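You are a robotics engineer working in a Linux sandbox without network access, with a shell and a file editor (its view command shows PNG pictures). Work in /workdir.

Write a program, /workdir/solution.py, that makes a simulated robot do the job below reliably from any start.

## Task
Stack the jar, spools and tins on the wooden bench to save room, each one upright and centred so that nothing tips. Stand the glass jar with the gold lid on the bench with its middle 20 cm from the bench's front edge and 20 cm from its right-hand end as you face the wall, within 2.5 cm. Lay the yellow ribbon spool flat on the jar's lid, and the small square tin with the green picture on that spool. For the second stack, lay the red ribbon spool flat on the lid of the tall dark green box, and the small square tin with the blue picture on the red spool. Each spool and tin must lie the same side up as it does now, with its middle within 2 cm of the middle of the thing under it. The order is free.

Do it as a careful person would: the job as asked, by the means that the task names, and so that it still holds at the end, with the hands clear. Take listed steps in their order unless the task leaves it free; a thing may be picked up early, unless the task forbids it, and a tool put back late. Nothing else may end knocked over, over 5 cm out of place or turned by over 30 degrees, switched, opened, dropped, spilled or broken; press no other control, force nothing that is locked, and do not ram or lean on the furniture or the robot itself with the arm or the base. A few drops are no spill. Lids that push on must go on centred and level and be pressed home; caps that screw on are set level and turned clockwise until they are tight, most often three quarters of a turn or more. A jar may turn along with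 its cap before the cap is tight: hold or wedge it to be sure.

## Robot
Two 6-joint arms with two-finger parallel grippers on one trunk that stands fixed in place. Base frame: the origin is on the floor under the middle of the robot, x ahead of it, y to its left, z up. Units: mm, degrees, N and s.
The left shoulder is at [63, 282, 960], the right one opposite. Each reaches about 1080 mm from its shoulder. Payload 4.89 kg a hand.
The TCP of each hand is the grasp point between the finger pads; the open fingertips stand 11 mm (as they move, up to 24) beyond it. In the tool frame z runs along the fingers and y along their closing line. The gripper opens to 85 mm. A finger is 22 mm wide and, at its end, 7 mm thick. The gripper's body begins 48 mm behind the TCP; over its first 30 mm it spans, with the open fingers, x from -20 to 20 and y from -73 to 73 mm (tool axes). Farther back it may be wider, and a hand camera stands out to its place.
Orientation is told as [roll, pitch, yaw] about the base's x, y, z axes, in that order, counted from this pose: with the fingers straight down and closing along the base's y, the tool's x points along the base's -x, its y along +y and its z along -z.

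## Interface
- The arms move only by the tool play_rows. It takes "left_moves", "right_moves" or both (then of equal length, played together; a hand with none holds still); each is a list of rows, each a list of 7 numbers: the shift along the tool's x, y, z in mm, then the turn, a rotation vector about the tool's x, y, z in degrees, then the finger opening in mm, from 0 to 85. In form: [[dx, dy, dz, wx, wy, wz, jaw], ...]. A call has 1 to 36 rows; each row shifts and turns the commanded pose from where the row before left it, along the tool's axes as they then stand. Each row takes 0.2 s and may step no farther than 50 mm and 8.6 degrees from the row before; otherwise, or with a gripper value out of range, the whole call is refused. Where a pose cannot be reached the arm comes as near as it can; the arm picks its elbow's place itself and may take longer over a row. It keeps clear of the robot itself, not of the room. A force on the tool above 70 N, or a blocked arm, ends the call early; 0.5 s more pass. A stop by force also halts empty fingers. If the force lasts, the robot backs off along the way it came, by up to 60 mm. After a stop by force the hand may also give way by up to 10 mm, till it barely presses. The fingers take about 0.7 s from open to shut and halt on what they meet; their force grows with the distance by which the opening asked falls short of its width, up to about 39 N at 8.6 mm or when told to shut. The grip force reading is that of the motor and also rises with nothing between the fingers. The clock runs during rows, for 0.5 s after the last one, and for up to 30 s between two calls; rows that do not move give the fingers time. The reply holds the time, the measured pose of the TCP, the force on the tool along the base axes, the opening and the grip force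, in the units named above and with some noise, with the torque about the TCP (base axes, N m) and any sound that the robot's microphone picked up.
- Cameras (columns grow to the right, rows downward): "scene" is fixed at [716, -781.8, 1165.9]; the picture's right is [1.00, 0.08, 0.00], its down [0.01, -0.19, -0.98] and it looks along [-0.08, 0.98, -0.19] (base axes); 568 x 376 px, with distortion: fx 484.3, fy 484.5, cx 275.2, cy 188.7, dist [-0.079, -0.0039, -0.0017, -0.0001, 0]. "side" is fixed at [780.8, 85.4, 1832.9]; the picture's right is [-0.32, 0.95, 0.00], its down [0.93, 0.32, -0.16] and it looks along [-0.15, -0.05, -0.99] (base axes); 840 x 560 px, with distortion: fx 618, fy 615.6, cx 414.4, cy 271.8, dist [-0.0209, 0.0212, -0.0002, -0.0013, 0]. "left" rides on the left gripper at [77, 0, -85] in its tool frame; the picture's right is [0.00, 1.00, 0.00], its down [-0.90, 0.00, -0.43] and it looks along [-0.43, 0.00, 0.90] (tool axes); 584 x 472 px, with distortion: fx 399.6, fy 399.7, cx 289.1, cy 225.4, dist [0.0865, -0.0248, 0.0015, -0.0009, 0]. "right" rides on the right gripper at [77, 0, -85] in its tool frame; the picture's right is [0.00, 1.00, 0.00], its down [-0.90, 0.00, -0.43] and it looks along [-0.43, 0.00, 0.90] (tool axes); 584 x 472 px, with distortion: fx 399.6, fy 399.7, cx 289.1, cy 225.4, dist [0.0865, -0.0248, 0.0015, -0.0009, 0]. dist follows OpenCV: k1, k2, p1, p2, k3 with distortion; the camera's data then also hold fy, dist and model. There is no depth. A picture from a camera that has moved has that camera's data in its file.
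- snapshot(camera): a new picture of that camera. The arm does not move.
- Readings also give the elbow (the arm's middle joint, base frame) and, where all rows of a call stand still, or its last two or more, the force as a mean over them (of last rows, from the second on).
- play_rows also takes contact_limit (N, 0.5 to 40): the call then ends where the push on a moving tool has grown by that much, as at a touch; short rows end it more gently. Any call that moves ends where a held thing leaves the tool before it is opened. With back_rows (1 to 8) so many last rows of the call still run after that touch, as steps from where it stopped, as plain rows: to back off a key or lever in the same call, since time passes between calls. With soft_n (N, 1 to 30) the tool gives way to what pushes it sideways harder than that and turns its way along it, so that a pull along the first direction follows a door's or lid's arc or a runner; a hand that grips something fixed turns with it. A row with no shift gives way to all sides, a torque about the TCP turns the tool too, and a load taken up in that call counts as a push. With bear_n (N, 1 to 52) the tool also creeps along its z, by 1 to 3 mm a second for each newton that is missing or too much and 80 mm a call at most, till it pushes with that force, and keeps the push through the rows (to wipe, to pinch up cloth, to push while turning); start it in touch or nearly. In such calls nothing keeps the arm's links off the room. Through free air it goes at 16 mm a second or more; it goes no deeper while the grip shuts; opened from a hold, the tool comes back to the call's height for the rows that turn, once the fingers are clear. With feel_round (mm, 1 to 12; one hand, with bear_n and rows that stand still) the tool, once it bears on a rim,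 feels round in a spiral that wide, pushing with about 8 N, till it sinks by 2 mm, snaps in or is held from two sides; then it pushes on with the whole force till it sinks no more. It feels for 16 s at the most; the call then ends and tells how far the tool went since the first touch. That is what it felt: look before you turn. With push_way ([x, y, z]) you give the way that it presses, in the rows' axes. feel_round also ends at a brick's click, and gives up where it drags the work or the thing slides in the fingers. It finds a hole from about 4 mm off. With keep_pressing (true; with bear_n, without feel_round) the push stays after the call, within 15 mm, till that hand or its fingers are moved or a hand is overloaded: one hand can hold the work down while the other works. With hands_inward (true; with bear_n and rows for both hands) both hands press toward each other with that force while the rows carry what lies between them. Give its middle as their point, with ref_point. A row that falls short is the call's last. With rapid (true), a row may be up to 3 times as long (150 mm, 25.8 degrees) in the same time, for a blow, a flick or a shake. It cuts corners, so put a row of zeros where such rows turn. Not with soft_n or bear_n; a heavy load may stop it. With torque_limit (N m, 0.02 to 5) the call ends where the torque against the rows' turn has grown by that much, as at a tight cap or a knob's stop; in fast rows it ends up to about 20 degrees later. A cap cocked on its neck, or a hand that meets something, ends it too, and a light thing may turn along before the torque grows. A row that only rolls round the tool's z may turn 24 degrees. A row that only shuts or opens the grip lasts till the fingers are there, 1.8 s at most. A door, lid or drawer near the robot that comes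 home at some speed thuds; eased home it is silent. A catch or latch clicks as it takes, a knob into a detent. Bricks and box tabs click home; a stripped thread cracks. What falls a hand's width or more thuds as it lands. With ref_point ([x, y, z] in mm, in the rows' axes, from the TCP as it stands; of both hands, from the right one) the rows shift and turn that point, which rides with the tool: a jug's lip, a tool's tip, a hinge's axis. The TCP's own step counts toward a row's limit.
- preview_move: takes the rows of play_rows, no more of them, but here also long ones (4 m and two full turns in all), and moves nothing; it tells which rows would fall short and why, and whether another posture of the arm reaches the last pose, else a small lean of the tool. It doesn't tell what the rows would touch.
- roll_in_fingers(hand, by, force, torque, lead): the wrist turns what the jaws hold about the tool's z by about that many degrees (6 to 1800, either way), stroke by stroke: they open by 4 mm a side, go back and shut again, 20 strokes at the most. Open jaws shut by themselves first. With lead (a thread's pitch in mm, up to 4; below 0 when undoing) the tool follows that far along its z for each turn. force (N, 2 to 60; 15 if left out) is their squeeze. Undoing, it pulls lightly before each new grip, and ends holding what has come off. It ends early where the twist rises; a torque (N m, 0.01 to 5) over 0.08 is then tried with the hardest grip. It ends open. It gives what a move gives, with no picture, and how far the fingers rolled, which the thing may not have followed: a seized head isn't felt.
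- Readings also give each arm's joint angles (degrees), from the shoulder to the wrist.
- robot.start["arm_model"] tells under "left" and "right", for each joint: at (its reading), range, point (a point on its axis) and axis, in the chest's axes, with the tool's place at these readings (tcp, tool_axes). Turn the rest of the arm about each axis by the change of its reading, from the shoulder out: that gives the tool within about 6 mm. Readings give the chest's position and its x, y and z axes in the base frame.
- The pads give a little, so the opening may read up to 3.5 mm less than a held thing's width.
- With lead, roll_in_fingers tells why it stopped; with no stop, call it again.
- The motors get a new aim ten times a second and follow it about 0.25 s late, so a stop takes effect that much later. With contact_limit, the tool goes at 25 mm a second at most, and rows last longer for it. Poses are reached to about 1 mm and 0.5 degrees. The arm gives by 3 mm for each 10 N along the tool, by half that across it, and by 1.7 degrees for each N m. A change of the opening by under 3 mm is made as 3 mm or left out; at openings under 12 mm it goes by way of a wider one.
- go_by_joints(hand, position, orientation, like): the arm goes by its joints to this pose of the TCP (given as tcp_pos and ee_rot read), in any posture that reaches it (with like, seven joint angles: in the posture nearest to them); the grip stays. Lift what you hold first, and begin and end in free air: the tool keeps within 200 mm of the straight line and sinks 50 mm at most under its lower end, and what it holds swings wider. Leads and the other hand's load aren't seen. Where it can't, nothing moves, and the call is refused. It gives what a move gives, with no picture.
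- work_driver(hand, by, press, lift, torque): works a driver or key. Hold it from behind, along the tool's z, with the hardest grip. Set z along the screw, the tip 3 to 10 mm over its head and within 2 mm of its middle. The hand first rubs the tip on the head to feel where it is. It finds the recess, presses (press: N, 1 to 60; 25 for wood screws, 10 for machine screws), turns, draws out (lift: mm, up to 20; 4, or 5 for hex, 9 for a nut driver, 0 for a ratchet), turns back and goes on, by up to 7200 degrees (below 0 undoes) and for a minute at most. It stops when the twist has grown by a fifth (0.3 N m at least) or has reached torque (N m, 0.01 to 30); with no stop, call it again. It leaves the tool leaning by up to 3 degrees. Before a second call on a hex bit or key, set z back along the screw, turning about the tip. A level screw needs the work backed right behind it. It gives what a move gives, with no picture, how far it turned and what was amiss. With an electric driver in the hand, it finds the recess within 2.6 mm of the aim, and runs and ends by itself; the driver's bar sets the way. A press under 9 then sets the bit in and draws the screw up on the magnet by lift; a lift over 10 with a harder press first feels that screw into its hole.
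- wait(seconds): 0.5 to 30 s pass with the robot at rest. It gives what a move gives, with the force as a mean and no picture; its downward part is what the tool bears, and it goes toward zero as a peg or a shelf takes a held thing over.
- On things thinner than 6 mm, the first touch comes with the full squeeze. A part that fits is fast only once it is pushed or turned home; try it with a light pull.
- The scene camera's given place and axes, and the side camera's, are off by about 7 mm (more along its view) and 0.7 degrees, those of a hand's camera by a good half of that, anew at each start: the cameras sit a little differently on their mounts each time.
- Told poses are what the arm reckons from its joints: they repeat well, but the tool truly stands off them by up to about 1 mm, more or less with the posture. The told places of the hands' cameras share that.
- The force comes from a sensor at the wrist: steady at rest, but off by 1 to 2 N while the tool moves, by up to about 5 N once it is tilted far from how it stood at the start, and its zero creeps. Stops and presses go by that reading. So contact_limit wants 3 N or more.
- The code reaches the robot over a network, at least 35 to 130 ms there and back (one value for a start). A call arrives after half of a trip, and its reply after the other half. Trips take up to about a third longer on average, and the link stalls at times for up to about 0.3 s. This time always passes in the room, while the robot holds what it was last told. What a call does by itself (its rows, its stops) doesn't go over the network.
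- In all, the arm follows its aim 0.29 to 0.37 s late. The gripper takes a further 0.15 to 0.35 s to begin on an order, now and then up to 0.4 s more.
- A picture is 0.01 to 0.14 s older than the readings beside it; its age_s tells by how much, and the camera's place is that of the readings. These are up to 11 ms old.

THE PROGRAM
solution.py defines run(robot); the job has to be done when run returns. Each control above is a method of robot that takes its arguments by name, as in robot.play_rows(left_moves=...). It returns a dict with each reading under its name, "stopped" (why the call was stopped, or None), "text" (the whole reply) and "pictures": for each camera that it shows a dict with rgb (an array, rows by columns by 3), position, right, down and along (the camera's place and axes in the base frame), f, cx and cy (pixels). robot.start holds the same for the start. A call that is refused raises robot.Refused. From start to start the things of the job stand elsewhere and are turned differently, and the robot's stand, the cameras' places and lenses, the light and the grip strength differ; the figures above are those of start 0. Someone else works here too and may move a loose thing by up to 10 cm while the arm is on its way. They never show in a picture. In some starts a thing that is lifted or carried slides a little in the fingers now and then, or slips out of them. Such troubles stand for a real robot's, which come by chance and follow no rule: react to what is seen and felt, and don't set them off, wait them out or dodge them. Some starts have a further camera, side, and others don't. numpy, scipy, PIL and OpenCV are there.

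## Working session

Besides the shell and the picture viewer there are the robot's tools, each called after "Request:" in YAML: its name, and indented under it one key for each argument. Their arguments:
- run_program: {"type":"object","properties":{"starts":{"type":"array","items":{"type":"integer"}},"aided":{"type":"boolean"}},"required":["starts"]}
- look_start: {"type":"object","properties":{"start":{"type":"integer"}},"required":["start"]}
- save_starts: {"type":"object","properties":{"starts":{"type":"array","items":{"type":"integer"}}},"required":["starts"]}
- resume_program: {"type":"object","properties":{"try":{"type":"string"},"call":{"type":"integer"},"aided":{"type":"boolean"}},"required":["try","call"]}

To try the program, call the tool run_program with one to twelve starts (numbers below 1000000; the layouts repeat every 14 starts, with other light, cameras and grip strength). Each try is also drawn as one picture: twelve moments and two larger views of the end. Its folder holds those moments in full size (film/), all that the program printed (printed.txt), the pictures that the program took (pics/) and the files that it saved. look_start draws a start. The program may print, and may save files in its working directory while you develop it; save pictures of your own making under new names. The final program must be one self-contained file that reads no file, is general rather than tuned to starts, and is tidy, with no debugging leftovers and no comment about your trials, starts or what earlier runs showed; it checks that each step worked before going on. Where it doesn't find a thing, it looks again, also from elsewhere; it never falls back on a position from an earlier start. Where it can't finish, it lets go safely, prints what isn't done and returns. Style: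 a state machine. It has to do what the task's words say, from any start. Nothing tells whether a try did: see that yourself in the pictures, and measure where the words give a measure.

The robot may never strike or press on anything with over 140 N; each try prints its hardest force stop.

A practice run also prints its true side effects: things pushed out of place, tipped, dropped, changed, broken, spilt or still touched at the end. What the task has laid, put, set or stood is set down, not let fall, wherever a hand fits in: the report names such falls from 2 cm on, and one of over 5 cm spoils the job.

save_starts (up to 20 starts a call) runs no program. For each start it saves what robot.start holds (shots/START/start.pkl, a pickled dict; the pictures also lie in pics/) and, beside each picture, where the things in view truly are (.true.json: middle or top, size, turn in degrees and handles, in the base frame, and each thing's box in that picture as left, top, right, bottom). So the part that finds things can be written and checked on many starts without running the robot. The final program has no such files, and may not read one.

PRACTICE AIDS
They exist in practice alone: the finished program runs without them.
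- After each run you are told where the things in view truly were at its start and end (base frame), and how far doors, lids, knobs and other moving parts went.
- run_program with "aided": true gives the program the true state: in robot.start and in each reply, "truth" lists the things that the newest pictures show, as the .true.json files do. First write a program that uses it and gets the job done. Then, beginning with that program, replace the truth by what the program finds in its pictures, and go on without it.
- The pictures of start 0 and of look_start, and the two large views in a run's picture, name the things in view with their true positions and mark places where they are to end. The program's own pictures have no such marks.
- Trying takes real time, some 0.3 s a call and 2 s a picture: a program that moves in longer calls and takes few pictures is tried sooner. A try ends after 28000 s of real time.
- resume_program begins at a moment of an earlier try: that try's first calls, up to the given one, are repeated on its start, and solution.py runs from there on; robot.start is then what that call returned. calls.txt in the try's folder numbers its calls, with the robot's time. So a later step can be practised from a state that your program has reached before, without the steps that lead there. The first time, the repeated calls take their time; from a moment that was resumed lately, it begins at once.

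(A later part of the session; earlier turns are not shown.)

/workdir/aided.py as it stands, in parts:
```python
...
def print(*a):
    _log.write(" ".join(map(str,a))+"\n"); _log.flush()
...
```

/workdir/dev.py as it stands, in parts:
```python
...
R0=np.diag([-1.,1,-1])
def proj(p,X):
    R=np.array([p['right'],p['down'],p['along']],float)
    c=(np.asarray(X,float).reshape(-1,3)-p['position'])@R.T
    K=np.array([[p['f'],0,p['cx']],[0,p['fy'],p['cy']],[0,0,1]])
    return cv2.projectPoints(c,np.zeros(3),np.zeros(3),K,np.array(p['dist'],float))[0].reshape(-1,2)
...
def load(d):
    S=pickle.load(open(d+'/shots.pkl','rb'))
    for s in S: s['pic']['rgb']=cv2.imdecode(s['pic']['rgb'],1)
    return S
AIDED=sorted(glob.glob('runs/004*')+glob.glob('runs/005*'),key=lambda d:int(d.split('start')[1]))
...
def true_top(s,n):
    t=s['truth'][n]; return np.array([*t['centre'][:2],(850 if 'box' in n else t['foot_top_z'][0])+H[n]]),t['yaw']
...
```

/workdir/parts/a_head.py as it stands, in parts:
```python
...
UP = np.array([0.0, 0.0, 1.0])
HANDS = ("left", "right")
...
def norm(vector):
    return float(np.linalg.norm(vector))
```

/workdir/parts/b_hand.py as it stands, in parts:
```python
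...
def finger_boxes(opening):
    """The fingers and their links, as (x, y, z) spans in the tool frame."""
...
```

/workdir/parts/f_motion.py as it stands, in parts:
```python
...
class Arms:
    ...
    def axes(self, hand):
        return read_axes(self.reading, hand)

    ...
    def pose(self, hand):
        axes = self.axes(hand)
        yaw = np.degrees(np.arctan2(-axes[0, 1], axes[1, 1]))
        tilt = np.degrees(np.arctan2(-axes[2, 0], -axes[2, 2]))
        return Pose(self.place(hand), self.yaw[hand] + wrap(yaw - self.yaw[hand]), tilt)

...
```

View /workdir/view/a.png

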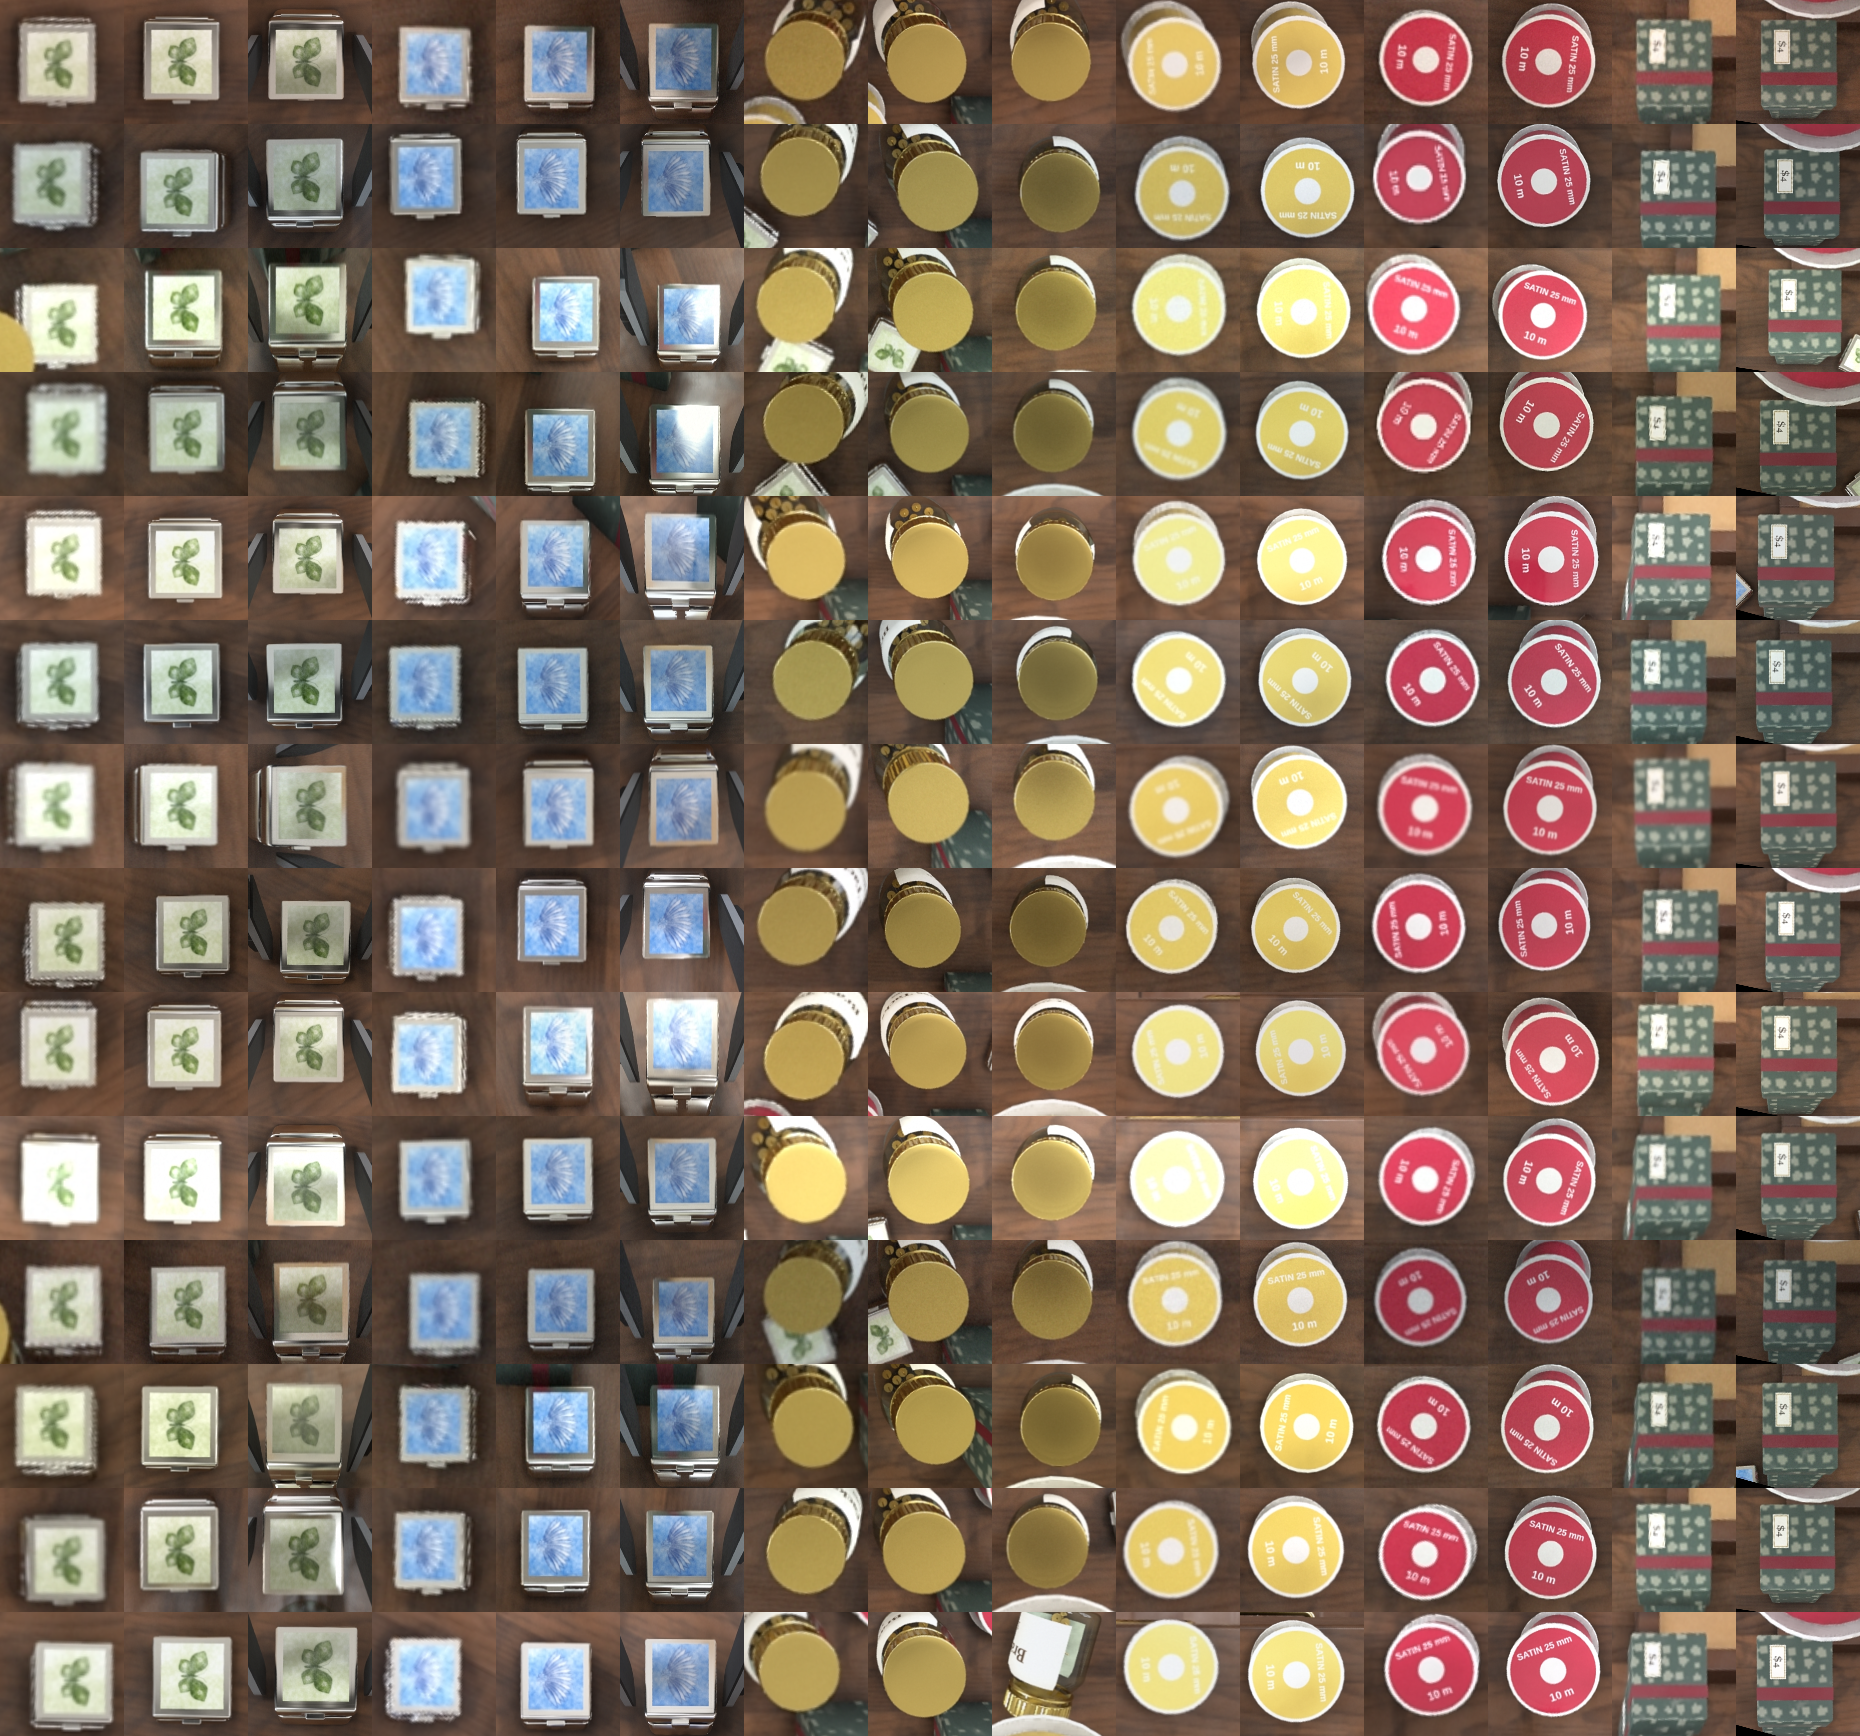

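```bash
cd /workdir; cat > parts/c_view.py <<'E'
# ------------------------------------------------------- pictures and edges

class View:
    """One picture of a hand camera, with its corrected pose."""

    def __init__(self, picture, mount_error=np.zeros(6)):
        self.picture = picture
        self.rgb = np.asarray(picture["rgb"], np.float32)
        self.hidden = np.zeros(self.rgb.shape[:2], np.uint8)
        self.correct(mount_error)

    def correct(self, mount_error):
        """Applies a shift and a turn of the camera, both in its own axes."""
        told = np.array([self.picture[axis] for axis in ("right", "down", "along")], float)
        self.origin = self.picture["position"] + mount_error[:3] @ told
        self.axes = Rotation.from_rotvec(mount_error[3:], degrees=True).as_matrix() @ told

    def project(self, points):
        lens = self.picture
        k1, k2, p1, p2, k3 = lens.get("dist", np.zeros(5))
        seen = (points - self.origin) @ self.axes.T
        x, y = np.moveaxis(np.clip(seen[..., :2] / np.maximum(seen[..., 2:], 1.0), -1.2, 1.2), -1, 0)
        r2 = x * x + y * y
        bulge = 1 + r2 * (k1 + r2 * (k2 + r2 * k3))
        column = x * bulge + 2 * p1 * x * y + p2 * (r2 + 2 * x * x)
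        row = y * bulge + 2 * p2 * x * y + p1 * (r2 + 2 * y * y)
        return np.stack([lens["f"] * column + lens["cx"],
                         lens.get("fy", lens["f"]) * row + lens["cy"]], axis=-1)

    def hide(self, points):
        """Marks the convex body with these corners as blocking the view."""
        hull = cv2.convexHull(self.project(points).round().astype(np.int32))
        cv2.fillConvexPoly(self.hidden, hull, 1)

    def sample(self, pixels):
        """Colours at a grid of pixels, and which of them are in plain view."""
        pixels = pixels.astype(np.float32)
        colours = cv2.remap(self.rgb, pixels, None, cv2.INTER_LINEAR, borderMode=cv2.BORDER_REPLICATE)
        hidden = cv2.remap(self.hidden, pixels, None, cv2.INTER_NEAREST, borderValue=1)
        return colours, hidden == 0

    def from_above(self, xs, ys, z):
        """The level plane at height z, as a picture indexed by x and y."""
        return self.sample(self.project(np.stack(np.meshgrid(xs, ys, [z], indexing="ij"), axis=-1)[:, :, 0]))

    def pixel_size(self, point):
        return norm(point - self.origin) / self.picture["f"]


@dataclass
class Edge:
    """Points on an edge, the way across it, and how the colour changes that way.

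    Each row of changes weighs red, green and blue; any one of them may show the edge.
    """
    points: np.ndarray
    across: np.ndarray
    changes: np.ndarray

    def moved(self, axes, shift):
        return Edge(self.points @ axes.T + shift, self.across @ axes.T, self.changes)


def circle_edge(radius, changes, count=48):
    about = np.linspace(0, 2 * np.pi, count, endpoint=False)
    across = np.c_[np.cos(about), np.sin(about), np.zeros(count)]
    return Edge(radius * across, across, np.atleast_2d(changes))


def rectangle_edge(half, changes, middle=(0, 0), count=10):
    along = np.linspace(-0.85, 0.85, count)
    points, across = [], []
    for x, y in ((1, 0), (-1, 0), (0, 1), (0, -1)):
        points += [(middle[0] + half[0] * (x + y * s), middle[1] + half[1] * (y + x * s), 0) for s in along]
        across += [(x, y, 0)] * count
    return Edge(np.array(points, float), np.array(across, float), np.atleast_2d(changes))


def trace_edge(view, edge, reach):
    """Looks across an edge for where it really is, up to reach pixels either way.

    Gives the pixels found, the picture's normals there, the contrast (0 where
    nothing was found) and which points are in plain view.
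    """
    pixels = view.project(edge.points)
    along = view.project(edge.points + np.cross(edge.across, edge.facing)) - pixels
    normals = along[:, ::-1] * [1, -1] / np.maximum(np.hypot(*along.T), 1e-6)[:, None]
    outward = view.project(edge.points + edge.across) - pixels
    normals *= np.sign((normals * outward).sum(axis=1))[:, None]
    steps = np.arange(-reach - 2, reach + 2.1, 0.5)
    lines = pixels[:, None] + steps[:, None] * normals[:, None]
    sideways = normals[:, None, ::-1] * [1, -1]
    samples = [view.sample(lines + offset * sideways) for offset in (-1, 0, 1)]
    colours = sum(colours for colours, _ in samples) / 3
    visible = samples[1][1][:, np.abs(steps) <= 2].all(axis=1)
    slope = ndimage.gaussian_filter1d(colours, 1.6, axis=1, order=1) * 2
    response = (slope @ edge.changes.T).max(axis=2) * samples[1][1]
    is_peak = np.zeros(response.shape, bool)
    is_peak[:, 3:-3] = (response[:, 3:-3] >= response[:, 2:-4]) & (response[:, 3:-3] > response[:, 4:-2])
    liking = np.where(is_peak, response * np.exp(-0.5 * (steps / reach) ** 2), 0)
    best = np.clip(liking.argmax(axis=1), 1, len(steps) - 2)
    before, peak, after = (response[np.arange(len(best)), best + k] for k in (-1, 0, 1))
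    fine = np.clip((after - before) / np.maximum(2 * (2 * peak - before - after), 1e-6), -1, 1)
    found = pixels + (steps[best] + fine / 2)[:, None] * normals
    return found, normals, np.where(visible & (liking.max(axis=1) > 0), peak, 0), visible


def fit_edges(views, edges_at, guess, spread, reaches=(5, 3, 2)):
    """Adjusts a model's numbers till its edges lie on those in the views.

    edges_at(numbers) gives the model's edges; spread tells how far each number may
    stray from the guess. Gives the numbers, and for each edge the share of its
    points that are in plain view and the share that are matched.
    """
    guess, spread = np.array(guess, float), np.array(spread, float)
    numbers = guess
    for reach in reaches:
        traces = [[trace_edge(view, edge, reach) for edge in edges_at(numbers)] for view in views]
        found, normals, contrast, visible = (
            np.concatenate([trace[part] for of_view in traces for trace in of_view]) for part in range(4))
        weight = contrast / (contrast + 4)

        def offsets(trial):
            points = np.vstack([edge.points for edge in edges_at(trial)])
            return ((np.vstack([view.project(points) for view in views]) - found) * normals).sum(axis=1)

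        def misfit(trial):
            off = offsets(trial) / (reach / 4)
            return np.r_[weight * off / (1 + off ** 2) ** 0.4, (trial - guess) / spread]

        numbers = optimize.least_squares(misfit, numbers, x_scale=spread, max_nfev=12).x
    matched = (np.abs(offsets(numbers)) < 1.2) & (contrast > 1.5)
    cuts = np.cumsum([len(edge.points) for edge in edges_at(numbers)])[:-1]
    shares = [np.array([part.mean() for part in np.split(flags.reshape(len(views), -1), cuts, axis=1)])
              for flags in (visible, matched)]
    return numbers, *shares


E
sed -i 's/    along = view.project(edge.points + np.cross(edge.across, edge.facing)) - pixels/    along = view.project(edge.points + edge.along) - pixels/' parts/c_view.py
python3 - <<'E'
s=open('/workdir/parts/c_view.py').read()
s=s.replace('''    """Points on an edge, the way across it, and how the colour changes that way.
''','''    """Points on an edge, the ways along and across it, and how the colour changes across.
''').replace('''    across: np.ndarray
    changes: np.ndarray
''','''    along: np.ndarray
    across: np.ndarray
    changes: np.ndarray
''').replace("return Edge(self.points @ axes.T + shift, self.across @ axes.T, self.changes)","return Edge(self.points @ axes.T + shift, self.along @ axes.T, self.across @ axes.T, self.changes)")
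s=s.replace("return Edge(radius * across, across, np.atleast_2d(changes))","return Edge(radius * across, np.cross(UP, across), across, np.atleast_2d(changes))")
s=s.replace("return Edge(np.array(points, float), np.array(across, float), np.atleast_2d(changes))","return Edge(np.array(points, float), np.cross(UP, across), np.array(across, float), np.atleast_2d(changes))")
open('/workdir/parts/c_view.py','w').write(s)
E
cat > refcal.py <<'E'
from dev import *
exec(''.join(open(f'parts/{p}.py').read() for p in ('a_head','b_hand','c_view')))
import itertools
CH={'yellow spool':[0,0,1.],'red spool':[0,.5,.5],'blue spool':[.7,.3,0]}
def hide_fingers(v,s):
    h=s['hand']; r=s['reading']; A=Rot.from_euler('xyz',r[h+'_ee_rot'],degrees=True).as_matrix()@R0
    for b in finger_boxes(r[h+'_finger_gap']):
        v.hide(np.array(list(itertools.product(*b)),float)@A.T+r[h+'_tcp_pos'])
def sp(n,rad): c=np.array(CH[n]); return [circle_edge(rad[0],-c),circle_edge(rad[1],c),circle_edge(rad[2],-c,24)]
if __name__=='__main__':
  out={}
  for d in AIDED:
    S=load(d)
    for h in HANDS:
        obs=[]
        for s in S:
            if s['hand']!=h or s['tag'].split()[0] not in('survey','far','near','placed','at','final'): continue
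            v=View(s['pic']); hide_fingers(v,s)
            for n in CH:
                top,_=true_top(s,n); t=s['truth'][n]
                if not any(x['name']=='ribbon spool' and x['centre']==t['centre'] for x in s['seen']): continue
                if any(np.hypot(*(np.array(s['truth'][m]['centre'][:2])-top[:2]))<20 for m in('green tin','blue tin')): continue
                u=v.project(top)
                if not(30<u[0]<554 and 30<u[1]<440) or v.hidden[int(u[1]),int(u[0])]: continue
                best=None
                for dx,dy in itertools.product((-6,0,6),repeat=2):
                    x,vis,m=fit_edges([v],lambda q:[e.moved(np.eye(3),[*q,top[2]]) for e in sp(n,(36,33.3,10))],top[:2]+[dx,dy],[20,20],reaches=(max(4,5/v.pixel_size(top)),4,3))
                    if best is None or m.sum()>best[0]: best=(m.sum(),x)
                    if m.sum()>2.2: break
                x,vis,m=fit_edges([v],lambda q:[e.moved(np.eye(3),q) for e in sp(n,(36,33.3,10))],[*best[1],top[2]],[20,20,8],reaches=(6,4,3))
                if m.sum()<1.5: continue
                tr=[trace_edge(v,e.moved(np.eye(3),x),3) for e in sp(n,(36,33.3,10))]
                obs.append((v,n,top,tr))
        def res(q):
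            r=[]
            for v,n,top,tr in obs:
                v.correct(q[:6])
                for e,t in zip(sp(n,q[6:]),tr): r.append(((v.project(e.points+top)-t[0])*t[1]).sum(1)*(t[2]>3)*v.pixel_size(top))
            return np.concatenate(r)
        o=optimize.least_squares(res,[0,0,0,0,0,0,36,33.3,10],loss='soft_l1',f_scale=0.5)
        print(d[5:],h,len(obs),o.x.round(2),np.sqrt(np.mean(o.fun**2)).round(2),flush=True); out[d,h]=o.x[:6]
  pickle.dump(out,open('refcal.pkl','wb'))
E
time python3 refcal.py
```

```text
004_start0 left 12 [ 1.21 -0.82  2.61  0.28  0.05  0.07 36.11 32.72 10.12] 0.44
004_start0 right 8 [ 1.98  1.07  1.23 -0.2  -0.11  0.21 36.09 32.79 10.09] 0.32
004_start1 left 11 [ 3.43  2.3   4.06  0.42 -0.18  0.05 36.06 32.81 10.07] 0.34
004_start1 right 6 [-4.04 -3.54  0.91 -0.29 -0.2  -0.14 36.05 32.8  10.1 ] 0.36
005_start2 left 11 [ 5.62  0.93 -6.51  0.13 -0.35  0.18 36.14 32.65 10.21] 0.47
005_start2 right 6 [-1.01 -3.39  1.64  0.53  0.04 -0.04 36.18 32.84 10.16] 0.4
005_start3 left 12 [2.340e+00 4.520e+00 8.760e+00 2.300e-01 1.400e-01 3.000e-02 3.604e+01
 3.284e+01 1.006e+01] 0.37
005_start3 right 7 [ 9.800e-01 -1.000e-02 -2.100e-01  9.000e-02  3.200e-01 -2.700e-01
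  3.616e+01  3.272e+01  1.014e+01] 0.39
005_start4 left 11 [-0.58 -1.17  3.64  0.14  0.21  0.31 36.08 32.8  10.1 ] 0.41
005_start4 right 8 [ 1.32 -1.86 -6.39  0.1   0.31  0.3  36.11 32.79 10.17] 0.37
005_start5 left 11 [-1.37 -0.67  2.45  0.38  0.46  0.17 36.09 32.77 10.11] 0.46
005_start5 right 7 [-3.53 -0.78  0.76  0.23 -0.28 -0.41 36.12 32.85 10.14] 0.39
005_start6 left 13 [-1.01 -0.36  0.32 -0.26 -0.16 -0.51 36.43 32.47 10.25] 0.41
005_start6 right 8 [ 0.66  1.05  5.84  0.39  0.24 -0.05 36.26 32.72 10.23] 0.39
005_start7 left 11 [ 4.03  3.55  0.71 -0.28 -0.26  0.11 36.2  32.73 10.21] 0.45
005_start7 right 6 [ 3.28  0.34 -5.97  0.46 -0.38  0.3  36.03 32.87 10.09] 0.45
005_start8 left 9 [ 2.900e-01 -3.100e+00 -2.200e-01 -1.600e-01  1.000e-02  2.600e-01
  3.611e+01  3.274e+01  1.013e+01] 0.4
005_start8 right 8 [ 0.27  1.75 -4.16  0.16 -0.05  0.31 36.15 32.88 10.14] 0.35
005_start9 left 11 [-4.000e-02 -2.360e+00 -1.410e+00  2.200e-01 -3.000e-02 -4.000e-02
  3.620e+01  3.266e+01  1.018e+01] 0.4
005_start9 right 10 [ 2.790e+00 -2.550e+00  3.530e+00 -2.000e-02  2.400e-01  1.600e-01
  3.632e+01  3.256e+01  1.046e+01] 0.44
005_start10 left 11 [-0.81  1.25 -7.67  0.08 -0.67  0.32 36.28 32.52 10.19] 0.45
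005_start10 right 7 [-1.000e-02  3.700e-01  4.470e+00  2.000e-01 -2.200e-01 -1.600e-01
  3.608e+01  3.270e+01  1.011e+01] 0.41
005_start11 left 12 [ 2.75 -1.55  0.15  0.17  0.21 -0.06 36.13 32.8  10.14] 0.43
005_start11 right 7 [-3.02 -0.72  1.87 -0.04  0.21  0.09 36.04 32.8  10.13] 0.34
005_start12 left 15 [-1.160e+00 -1.210e+00 -2.220e+00 -2.000e-01 -6.000e-02 -3.000e-02
  3.609e+01  3.279e+01  1.015e+01] 0.39
005_start12 right 8 [ 3.59  2.58  7.91 -0.61 -0.19  0.1  36.23 32.7  10.19] 0.43
005_start13 left 11 [-0.63  1.37  5.51  0.26  0.41 -0.13 36.11 32.74 10.15] 0.44
005_start13 right 8 [ 2.41 -2.31  9.18  0.77 -0.42  0.16 36.07 32.82 10.13] 0.31
real	0m59.789s
user	1m4.724s
sys	0m0.219s
```

```bash
cd /workdir && ls && cat parts/a_head.py parts/b_hand.py parts/c_view.py
```

```text
aided.py
dev.py
dump.py
head_explore.txt
mont.py
parts
pics
plantest.py
refcal.pkl
refcal.py
runs
shots
solution.py
start0
view
"""Stack the jar, two ribbon spools and two tins on the bench.

The hand cameras find the bench's corner and the things. A state machine then
moves one thing at a time: it plans a grasp that is within reach and clear of the
neighbours, looks again before it grips and before it sets down, sets down by
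touch, and measures the result.

Lengths are in mm, angles in degrees, forces in N, places in the base frame.
"""
from dataclasses import dataclass, field, replace
from enum import Enum, auto
from functools import lru_cache

import cv2
import numpy as np
from scipy import ndimage, optimize
from scipy.spatial.transform import Rotation

UP = np.array([0.0, 0.0, 1.0])
HANDS = ("left", "right")


# ---------------------------------------------------------------- the things

@dataclass(frozen=True)
class Kind:
    """What a thing is: its shape, and the half sizes of its footprint."""
    name: str
    shape: str
    half: tuple
    height: float
    colour: str

    @property
    def is_round(self):
        return self.shape in ("jar", "spool")


JAR = Kind("jar", "jar", (32.0, 32.0), 91.0, "gold")
BOX = Kind("dark green box", "box", (39.0, 34.0), 109.0, "dark green")
YELLOW_SPOOL = Kind("yellow spool", "spool", (36.0, 36.0), 28.0, "yellow")
RED_SPOOL = Kind("red spool", "spool", (36.0, 36.0), 28.0, "red")
BLUE_SPOOL = Kind("blue spool", "spool", (36.0, 36.0), 28.0, "blue")
GREEN_TIN = Kind("green tin", "tin", (26.0, 25.0), 18.0, "green")
BLUE_TIN = Kind("blue tin", "tin", (25.0, 23.0), 16.0, "blue")
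KINDS = (JAR, BOX, YELLOW_SPOOL, RED_SPOOL, BLUE_SPOOL, GREEN_TIN, BLUE_TIN)

# What each thing is to lie on; the jar is to stand on the bench.
SUPPORT = {JAR: None, YELLOW_SPOOL: JAR, RED_SPOOL: BOX,
           GREEN_TIN: YELLOW_SPOOL, BLUE_TIN: RED_SPOOL}
JAR_INSET = 200.0


@dataclass
class Thing:
    """Where a thing is: the middle of its top face and its turn about z."""
    kind: Kind
    top: np.ndarray
    yaw: float = 0.0

    @property
    def xy(self):
        return self.top[:2]

    @property
    def foot(self):
        return self.top - self.kind.height * UP

    def distance(self, points):
        """Distance of points from the upright prism that the thing fills."""
        flat = (points[:, :2] - self.xy) @ turn_z(self.yaw)[:2, :2]
        if self.kind.is_round:
            beside = np.hypot(*flat.T) - self.kind.half[0]
        else:
            over = np.abs(flat) - self.kind.half
            beside = np.hypot(*np.maximum(over, 0).T) + np.minimum(over.max(axis=1), 0)
        return prism_distance(beside, points[:, 2] - self.top[2])


def prism_distance(beside, above):
    outside = np.hypot(np.maximum(beside, 0), np.maximum(above, 0))
    return outside + np.minimum(np.maximum(beside, above), 0)


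def turn_z(angle):
    c, s = np.cos(np.radians(angle)), np.sin(np.radians(angle))
    return np.array([[c, -s, 0], [s, c, 0], [0, 0, 1]])


def wrap(angle, period=360.0):
    return (angle + period / 2) % period - period / 2


def norm(vector):
    return float(np.linalg.norm(vector))


# ------------------------------------------------------- the hands and arms

OPEN = 85.0
POINTING_DOWN = np.diag([-1.0, 1.0, -1.0])


@dataclass(frozen=True)
class Pose:
    """A TCP pose whose closing line is level.

    yaw is the heading from the camera to the fingers; a positive tilt swings the
    fingers toward that heading.
    """
    at: np.ndarray
    yaw: float
    tilt: float

    @property
    def axes(self):
        c, s = np.cos(np.radians(self.tilt)), np.sin(np.radians(self.tilt))
        lean = np.array([[c, 0, -s], [0, 1, 0], [s, 0, c]])
        return turn_z(self.yaw) @ lean @ POINTING_DOWN

    def shifted(self, shift):
        return replace(self, at=self.at + shift)

    def backed_off(self, distance):
        return self.shifted(-distance * self.axes[:, 2])

    def at_height(self, z):
        return replace(self, at=np.array([*self.at[:2], z]))

    def toward(self, other, share):
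        return Pose(self.at + share * (other.at - self.at),
                    self.yaw + share * (other.yaw - self.yaw),
                    self.tilt + share * (other.tilt - self.tilt))

    def place(self, tool_points):
        return tool_points @ self.axes.T + self.at


def tip_length(opening):
    """How far the fingertips stand beyond the TCP; they swing on 57 mm links."""
    return 57.15 * np.sqrt(1 - (opening / 114.3 - 0.0924) ** 2) - 32.4


def finger_boxes(opening):
    """The fingers and their links, as (x, y, z) spans in the tool frame."""
    inner, tip = opening / 2, tip_length(opening)
    boxes = []
    for side in (-1, 1):
        boxes += [((-11, 11), (side * inner, side * (inner + 8)), (tip - 37, tip)),
                  ((-11, 11), (side * (inner + 8), side * (inner + 14)), (tip - 42, tip - 7)),
                  ((-19, 19), (side * inner, side * (inner + 17)), (-60, tip - 39)),
                  ((-14, 14), (side * (inner + 17), side * (inner + 33)), (-60, tip - 45)),
                  ((-14, 14), (side * 42, side * max(70, inner + 32)), (-95, -60))]
    return boxes


@lru_cache(maxsize=None)
def hand_points(opening):
    """Points all over the hand's surface, in the tool frame."""
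    palm = ((-20, 20), (-42, 42), (-100, -49))
    camera = ((62, 100), (-15, 15), (-116, -82))
    stalk = ((38, 62), (-7, 7), (-126, -102))
    rear_block = ((-57, -33), (-22, 22), (-120, -82))
    points = []
    for box in [*finger_boxes(opening), palm, camera, stalk, rear_block]:
        spans = [np.linspace(a, b, int(abs(b - a) / 10) + 2) for a, b in box]
        grid = np.stack(np.meshgrid(*spans, indexing="ij"), axis=-1)
        shell = np.ones(grid.shape[:3], bool)
        shell[1:-1, 1:-1, 1:-1] = False
        points.append(grid[shell])
    round_about = np.linspace(0, 2 * np.pi, 24, endpoint=False)
    for z in range(-100, -241, -20):
        points.append(np.c_[39 * np.cos(round_about), 39 * np.sin(round_about), np.full(24, z)])
    return np.vstack(points)


class ArmModel:
    """Reach and bulk of one arm with its elbow up, from the robot's arm model."""
    LINK_RADIUS = 55.0

    def __init__(self, hand, start):
        model = start["arm_model"][hand]
        point = np.array(model["point"], float)
        normal = np.array(model["axis"][1], float)
        in_plane = point - np.outer((point - point[0]) @ normal, normal)
        self.shoulder = point[0] + start["chest position"]
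        self.upper = norm(in_plane[3] - in_plane[1])
        self.fore = norm(in_plane[4] - in_plane[3])
        self.side = float((point[6] - point[0]) @ normal)
        roll_axis = np.array(model["axis"][6], float)
        self.wrist = norm(np.cross(point[5] - point[6], roll_axis))
        self.tool = abs(float((model["tcp"] - point[5]) @ roll_axis))

    def heading(self, place):
        """The direction in which the arm points when its wrist is over a place."""
        x, y = place[:2] - self.shoulder[:2]
        return np.degrees(np.arctan2(y, x) - np.arcsin(np.clip(self.side / np.hypot(x, y), -1, 1)))

    def links(self, pose):
        """Points along the wrist and forearm, or None if the pose is out of easy reach."""
        axes = pose.axes
        wrist = pose.at - self.tool * axes[:, 2]
        heading = self.heading(wrist)
        normal = turn_z(heading)[:, 1]
        outward = np.cross(axes[:, 2], normal)
        if norm(outward) < 0.6:
            return None
        outward /= norm(outward)
        roll = np.degrees(np.arctan2(axes[:, 1] @ -outward, -axes[:, 0] @ outward))
        if abs(roll) > 165 or abs(roll - (pose.yaw - heading)) > 90:
            return None
        knee = wrist - self.wrist * outward
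        end = knee - self.side * normal
        span = norm(end - self.shoulder)
        if not 300 < span < self.upper + self.fore - 12:
            return None
        along = (end - self.shoulder) / span
        foot = (span ** 2 + self.upper ** 2 - self.fore ** 2) / (2 * span)
        elbow = (self.shoulder + foot * along
                 + np.sqrt(self.upper ** 2 - foot ** 2) * np.cross(along, normal))
        return np.vstack([np.linspace(wrist, knee, 3), np.linspace(knee, end, 4),
                          np.linspace(end, elbow, 9)])

    def reaches(self, *poses):
        return all(self.links(pose) is not None for pose in poses)


# ------------------------------------------------------- pictures and edges

class View:
    """One picture of a hand camera, with its corrected pose."""

    def __init__(self, picture, mount_error=np.zeros(6)):
        self.picture = picture
        self.rgb = np.asarray(picture["rgb"], np.float32)
        self.hidden = np.zeros(self.rgb.shape[:2], np.uint8)
        self.correct(mount_error)

    def correct(self, mount_error):
        """Applies a shift and a turn of the camera, both in its own axes."""
        told = np.array([self.picture[axis] for axis in ("right", "down", "along")], float)
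        self.origin = self.picture["position"] + mount_error[:3] @ told
        self.axes = Rotation.from_rotvec(mount_error[3:], degrees=True).as_matrix() @ told

    def project(self, points):
        lens = self.picture
        k1, k2, p1, p2, k3 = lens.get("dist", np.zeros(5))
        seen = (points - self.origin) @ self.axes.T
        x, y = np.moveaxis(np.clip(seen[..., :2] / np.maximum(seen[..., 2:], 1.0), -1.2, 1.2), -1, 0)
        r2 = x * x + y * y
        bulge = 1 + r2 * (k1 + r2 * (k2 + r2 * k3))
        column = x * bulge + 2 * p1 * x * y + p2 * (r2 + 2 * x * x)
        row = y * bulge + 2 * p2 * x * y + p1 * (r2 + 2 * y * y)
        return np.stack([lens["f"] * column + lens["cx"],
                         lens.get("fy", lens["f"]) * row + lens["cy"]], axis=-1)

    def hide(self, points):
        """Marks the convex body with these corners as blocking the view."""
        hull = cv2.convexHull(self.project(points).round().astype(np.int32))
        cv2.fillConvexPoly(self.hidden, hull, 1)

    def sample(self, pixels):
        """Colours at a grid of pixels, and which of them are in plain view."""
        pixels = pixels.astype(np.float32)
        colours = cv2.remap(self.rgb, pixels, None, cv2.INTER_LINEAR, borderMode=cv2.BORDER_REPLICATE)
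        hidden = cv2.remap(self.hidden, pixels, None, cv2.INTER_NEAREST, borderValue=1)
        return colours, hidden == 0

    def from_above(self, xs, ys, z):
        """The level plane at height z, as a picture indexed by x and y."""
        return self.sample(self.project(np.stack(np.meshgrid(xs, ys, [z], indexing="ij"), axis=-1)[:, :, 0]))

    def pixel_size(self, point):
        return norm(point - self.origin) / self.picture["f"]


@dataclass
class Edge:
    """Points on an edge, the ways along and across it, and how the colour changes across.

    Each row of changes weighs red, green and blue; any one of them may show the edge.
    """
    points: np.ndarray
    along: np.ndarray
    across: np.ndarray
    changes: np.ndarray

    def moved(self, axes, shift):
        return Edge(self.points @ axes.T + shift, self.along @ axes.T, self.across @ axes.T, self.changes)


def circle_edge(radius, changes, count=48):
    about = np.linspace(0, 2 * np.pi, count, endpoint=False)
    across = np.c_[np.cos(about), np.sin(about), np.zeros(count)]
    return Edge(radius * across, np.cross(UP, across), across, np.atleast_2d(changes))


def rectangle_edge(half, changes, middle=(0, 0), count=10):
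    along = np.linspace(-0.85, 0.85, count)
    points, across = [], []
    for x, y in ((1, 0), (-1, 0), (0, 1), (0, -1)):
        points += [(middle[0] + half[0] * (x + y * s), middle[1] + half[1] * (y + x * s), 0) for s in along]
        across += [(x, y, 0)] * count
    return Edge(np.array(points, float), np.cross(UP, across), np.array(across, float), np.atleast_2d(changes))


def trace_edge(view, edge, reach):
    """Looks across an edge for where it really is, up to reach pixels either way.

    Gives the pixels found, the picture's normals there, the contrast (0 where
    nothing was found) and which points are in plain view.
    """
    pixels = view.project(edge.points)
    along = view.project(edge.points + edge.along) - pixels
    normals = along[:, ::-1] * [1, -1] / np.maximum(np.hypot(*along.T), 1e-6)[:, None]
    outward = view.project(edge.points + edge.across) - pixels
    normals *= np.sign((normals * outward).sum(axis=1))[:, None]
    steps = np.arange(-reach - 2, reach + 2.1, 0.5)
    lines = pixels[:, None] + steps[:, None] * normals[:, None]
    sideways = normals[:, None, ::-1] * [1, -1]
    samples = [view.sample(lines + offset * sideways) for offset in (-1, 0, 1)]
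    colours = sum(colours for colours, _ in samples) / 3
    visible = samples[1][1][:, np.abs(steps) <= 2].all(axis=1)
    slope = ndimage.gaussian_filter1d(colours, 1.6, axis=1, order=1) * 2
    response = (slope @ edge.changes.T).max(axis=2) * samples[1][1]
    is_peak = np.zeros(response.shape, bool)
    is_peak[:, 3:-3] = (response[:, 3:-3] >= response[:, 2:-4]) & (response[:, 3:-3] > response[:, 4:-2])
    liking = np.where(is_peak, response * np.exp(-0.5 * (steps / reach) ** 2), 0)
    best = np.clip(liking.argmax(axis=1), 1, len(steps) - 2)
    before, peak, after = (response[np.arange(len(best)), best + k] for k in (-1, 0, 1))
    fine = np.clip((after - before) / np.maximum(2 * (2 * peak - before - after), 1e-6), -1, 1)
    found = pixels + (steps[best] + fine / 2)[:, None] * normals
    return found, normals, np.where(visible & (liking.max(axis=1) > 0), peak, 0), visible


def fit_edges(views, edges_at, guess, spread, reaches=(5, 3, 2)):
    """Adjusts a model's numbers till its edges lie on those in the views.

    edges_at(numbers) gives the model's edges; spread tells how far each number may
    stray from the guess. Gives the numbers, and for each edge the share of its
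    points that are in plain view and the share that are matched.
    """
    guess, spread = np.array(guess, float), np.array(spread, float)
    numbers = guess
    for reach in reaches:
        traces = [[trace_edge(view, edge, reach) for edge in edges_at(numbers)] for view in views]
        found, normals, contrast, visible = (
            np.concatenate([trace[part] for of_view in traces for trace in of_view]) for part in range(4))
        weight = contrast / (contrast + 4)

        def offsets(trial):
            points = np.vstack([edge.points for edge in edges_at(trial)])
            return ((np.vstack([view.project(points) for view in views]) - found) * normals).sum(axis=1)

        def misfit(trial):
            off = offsets(trial) / (reach / 4)
            return np.r_[weight * off / (1 + off ** 2) ** 0.4, (trial - guess) / spread]

        numbers = optimize.least_squares(misfit, numbers, x_scale=spread, max_nfev=12).x
    matched = (np.abs(offsets(numbers)) < 1.2) & (contrast > 1.5)
    cuts = np.cumsum([len(edge.points) for edge in edges_at(numbers)])[:-1]
    shares = [np.array([part.mean() for part in np.split(flags.reshape(len(views), -1), cuts, axis=1)])
              for flags in (visible, matched)]
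    return numbers, *shares
```

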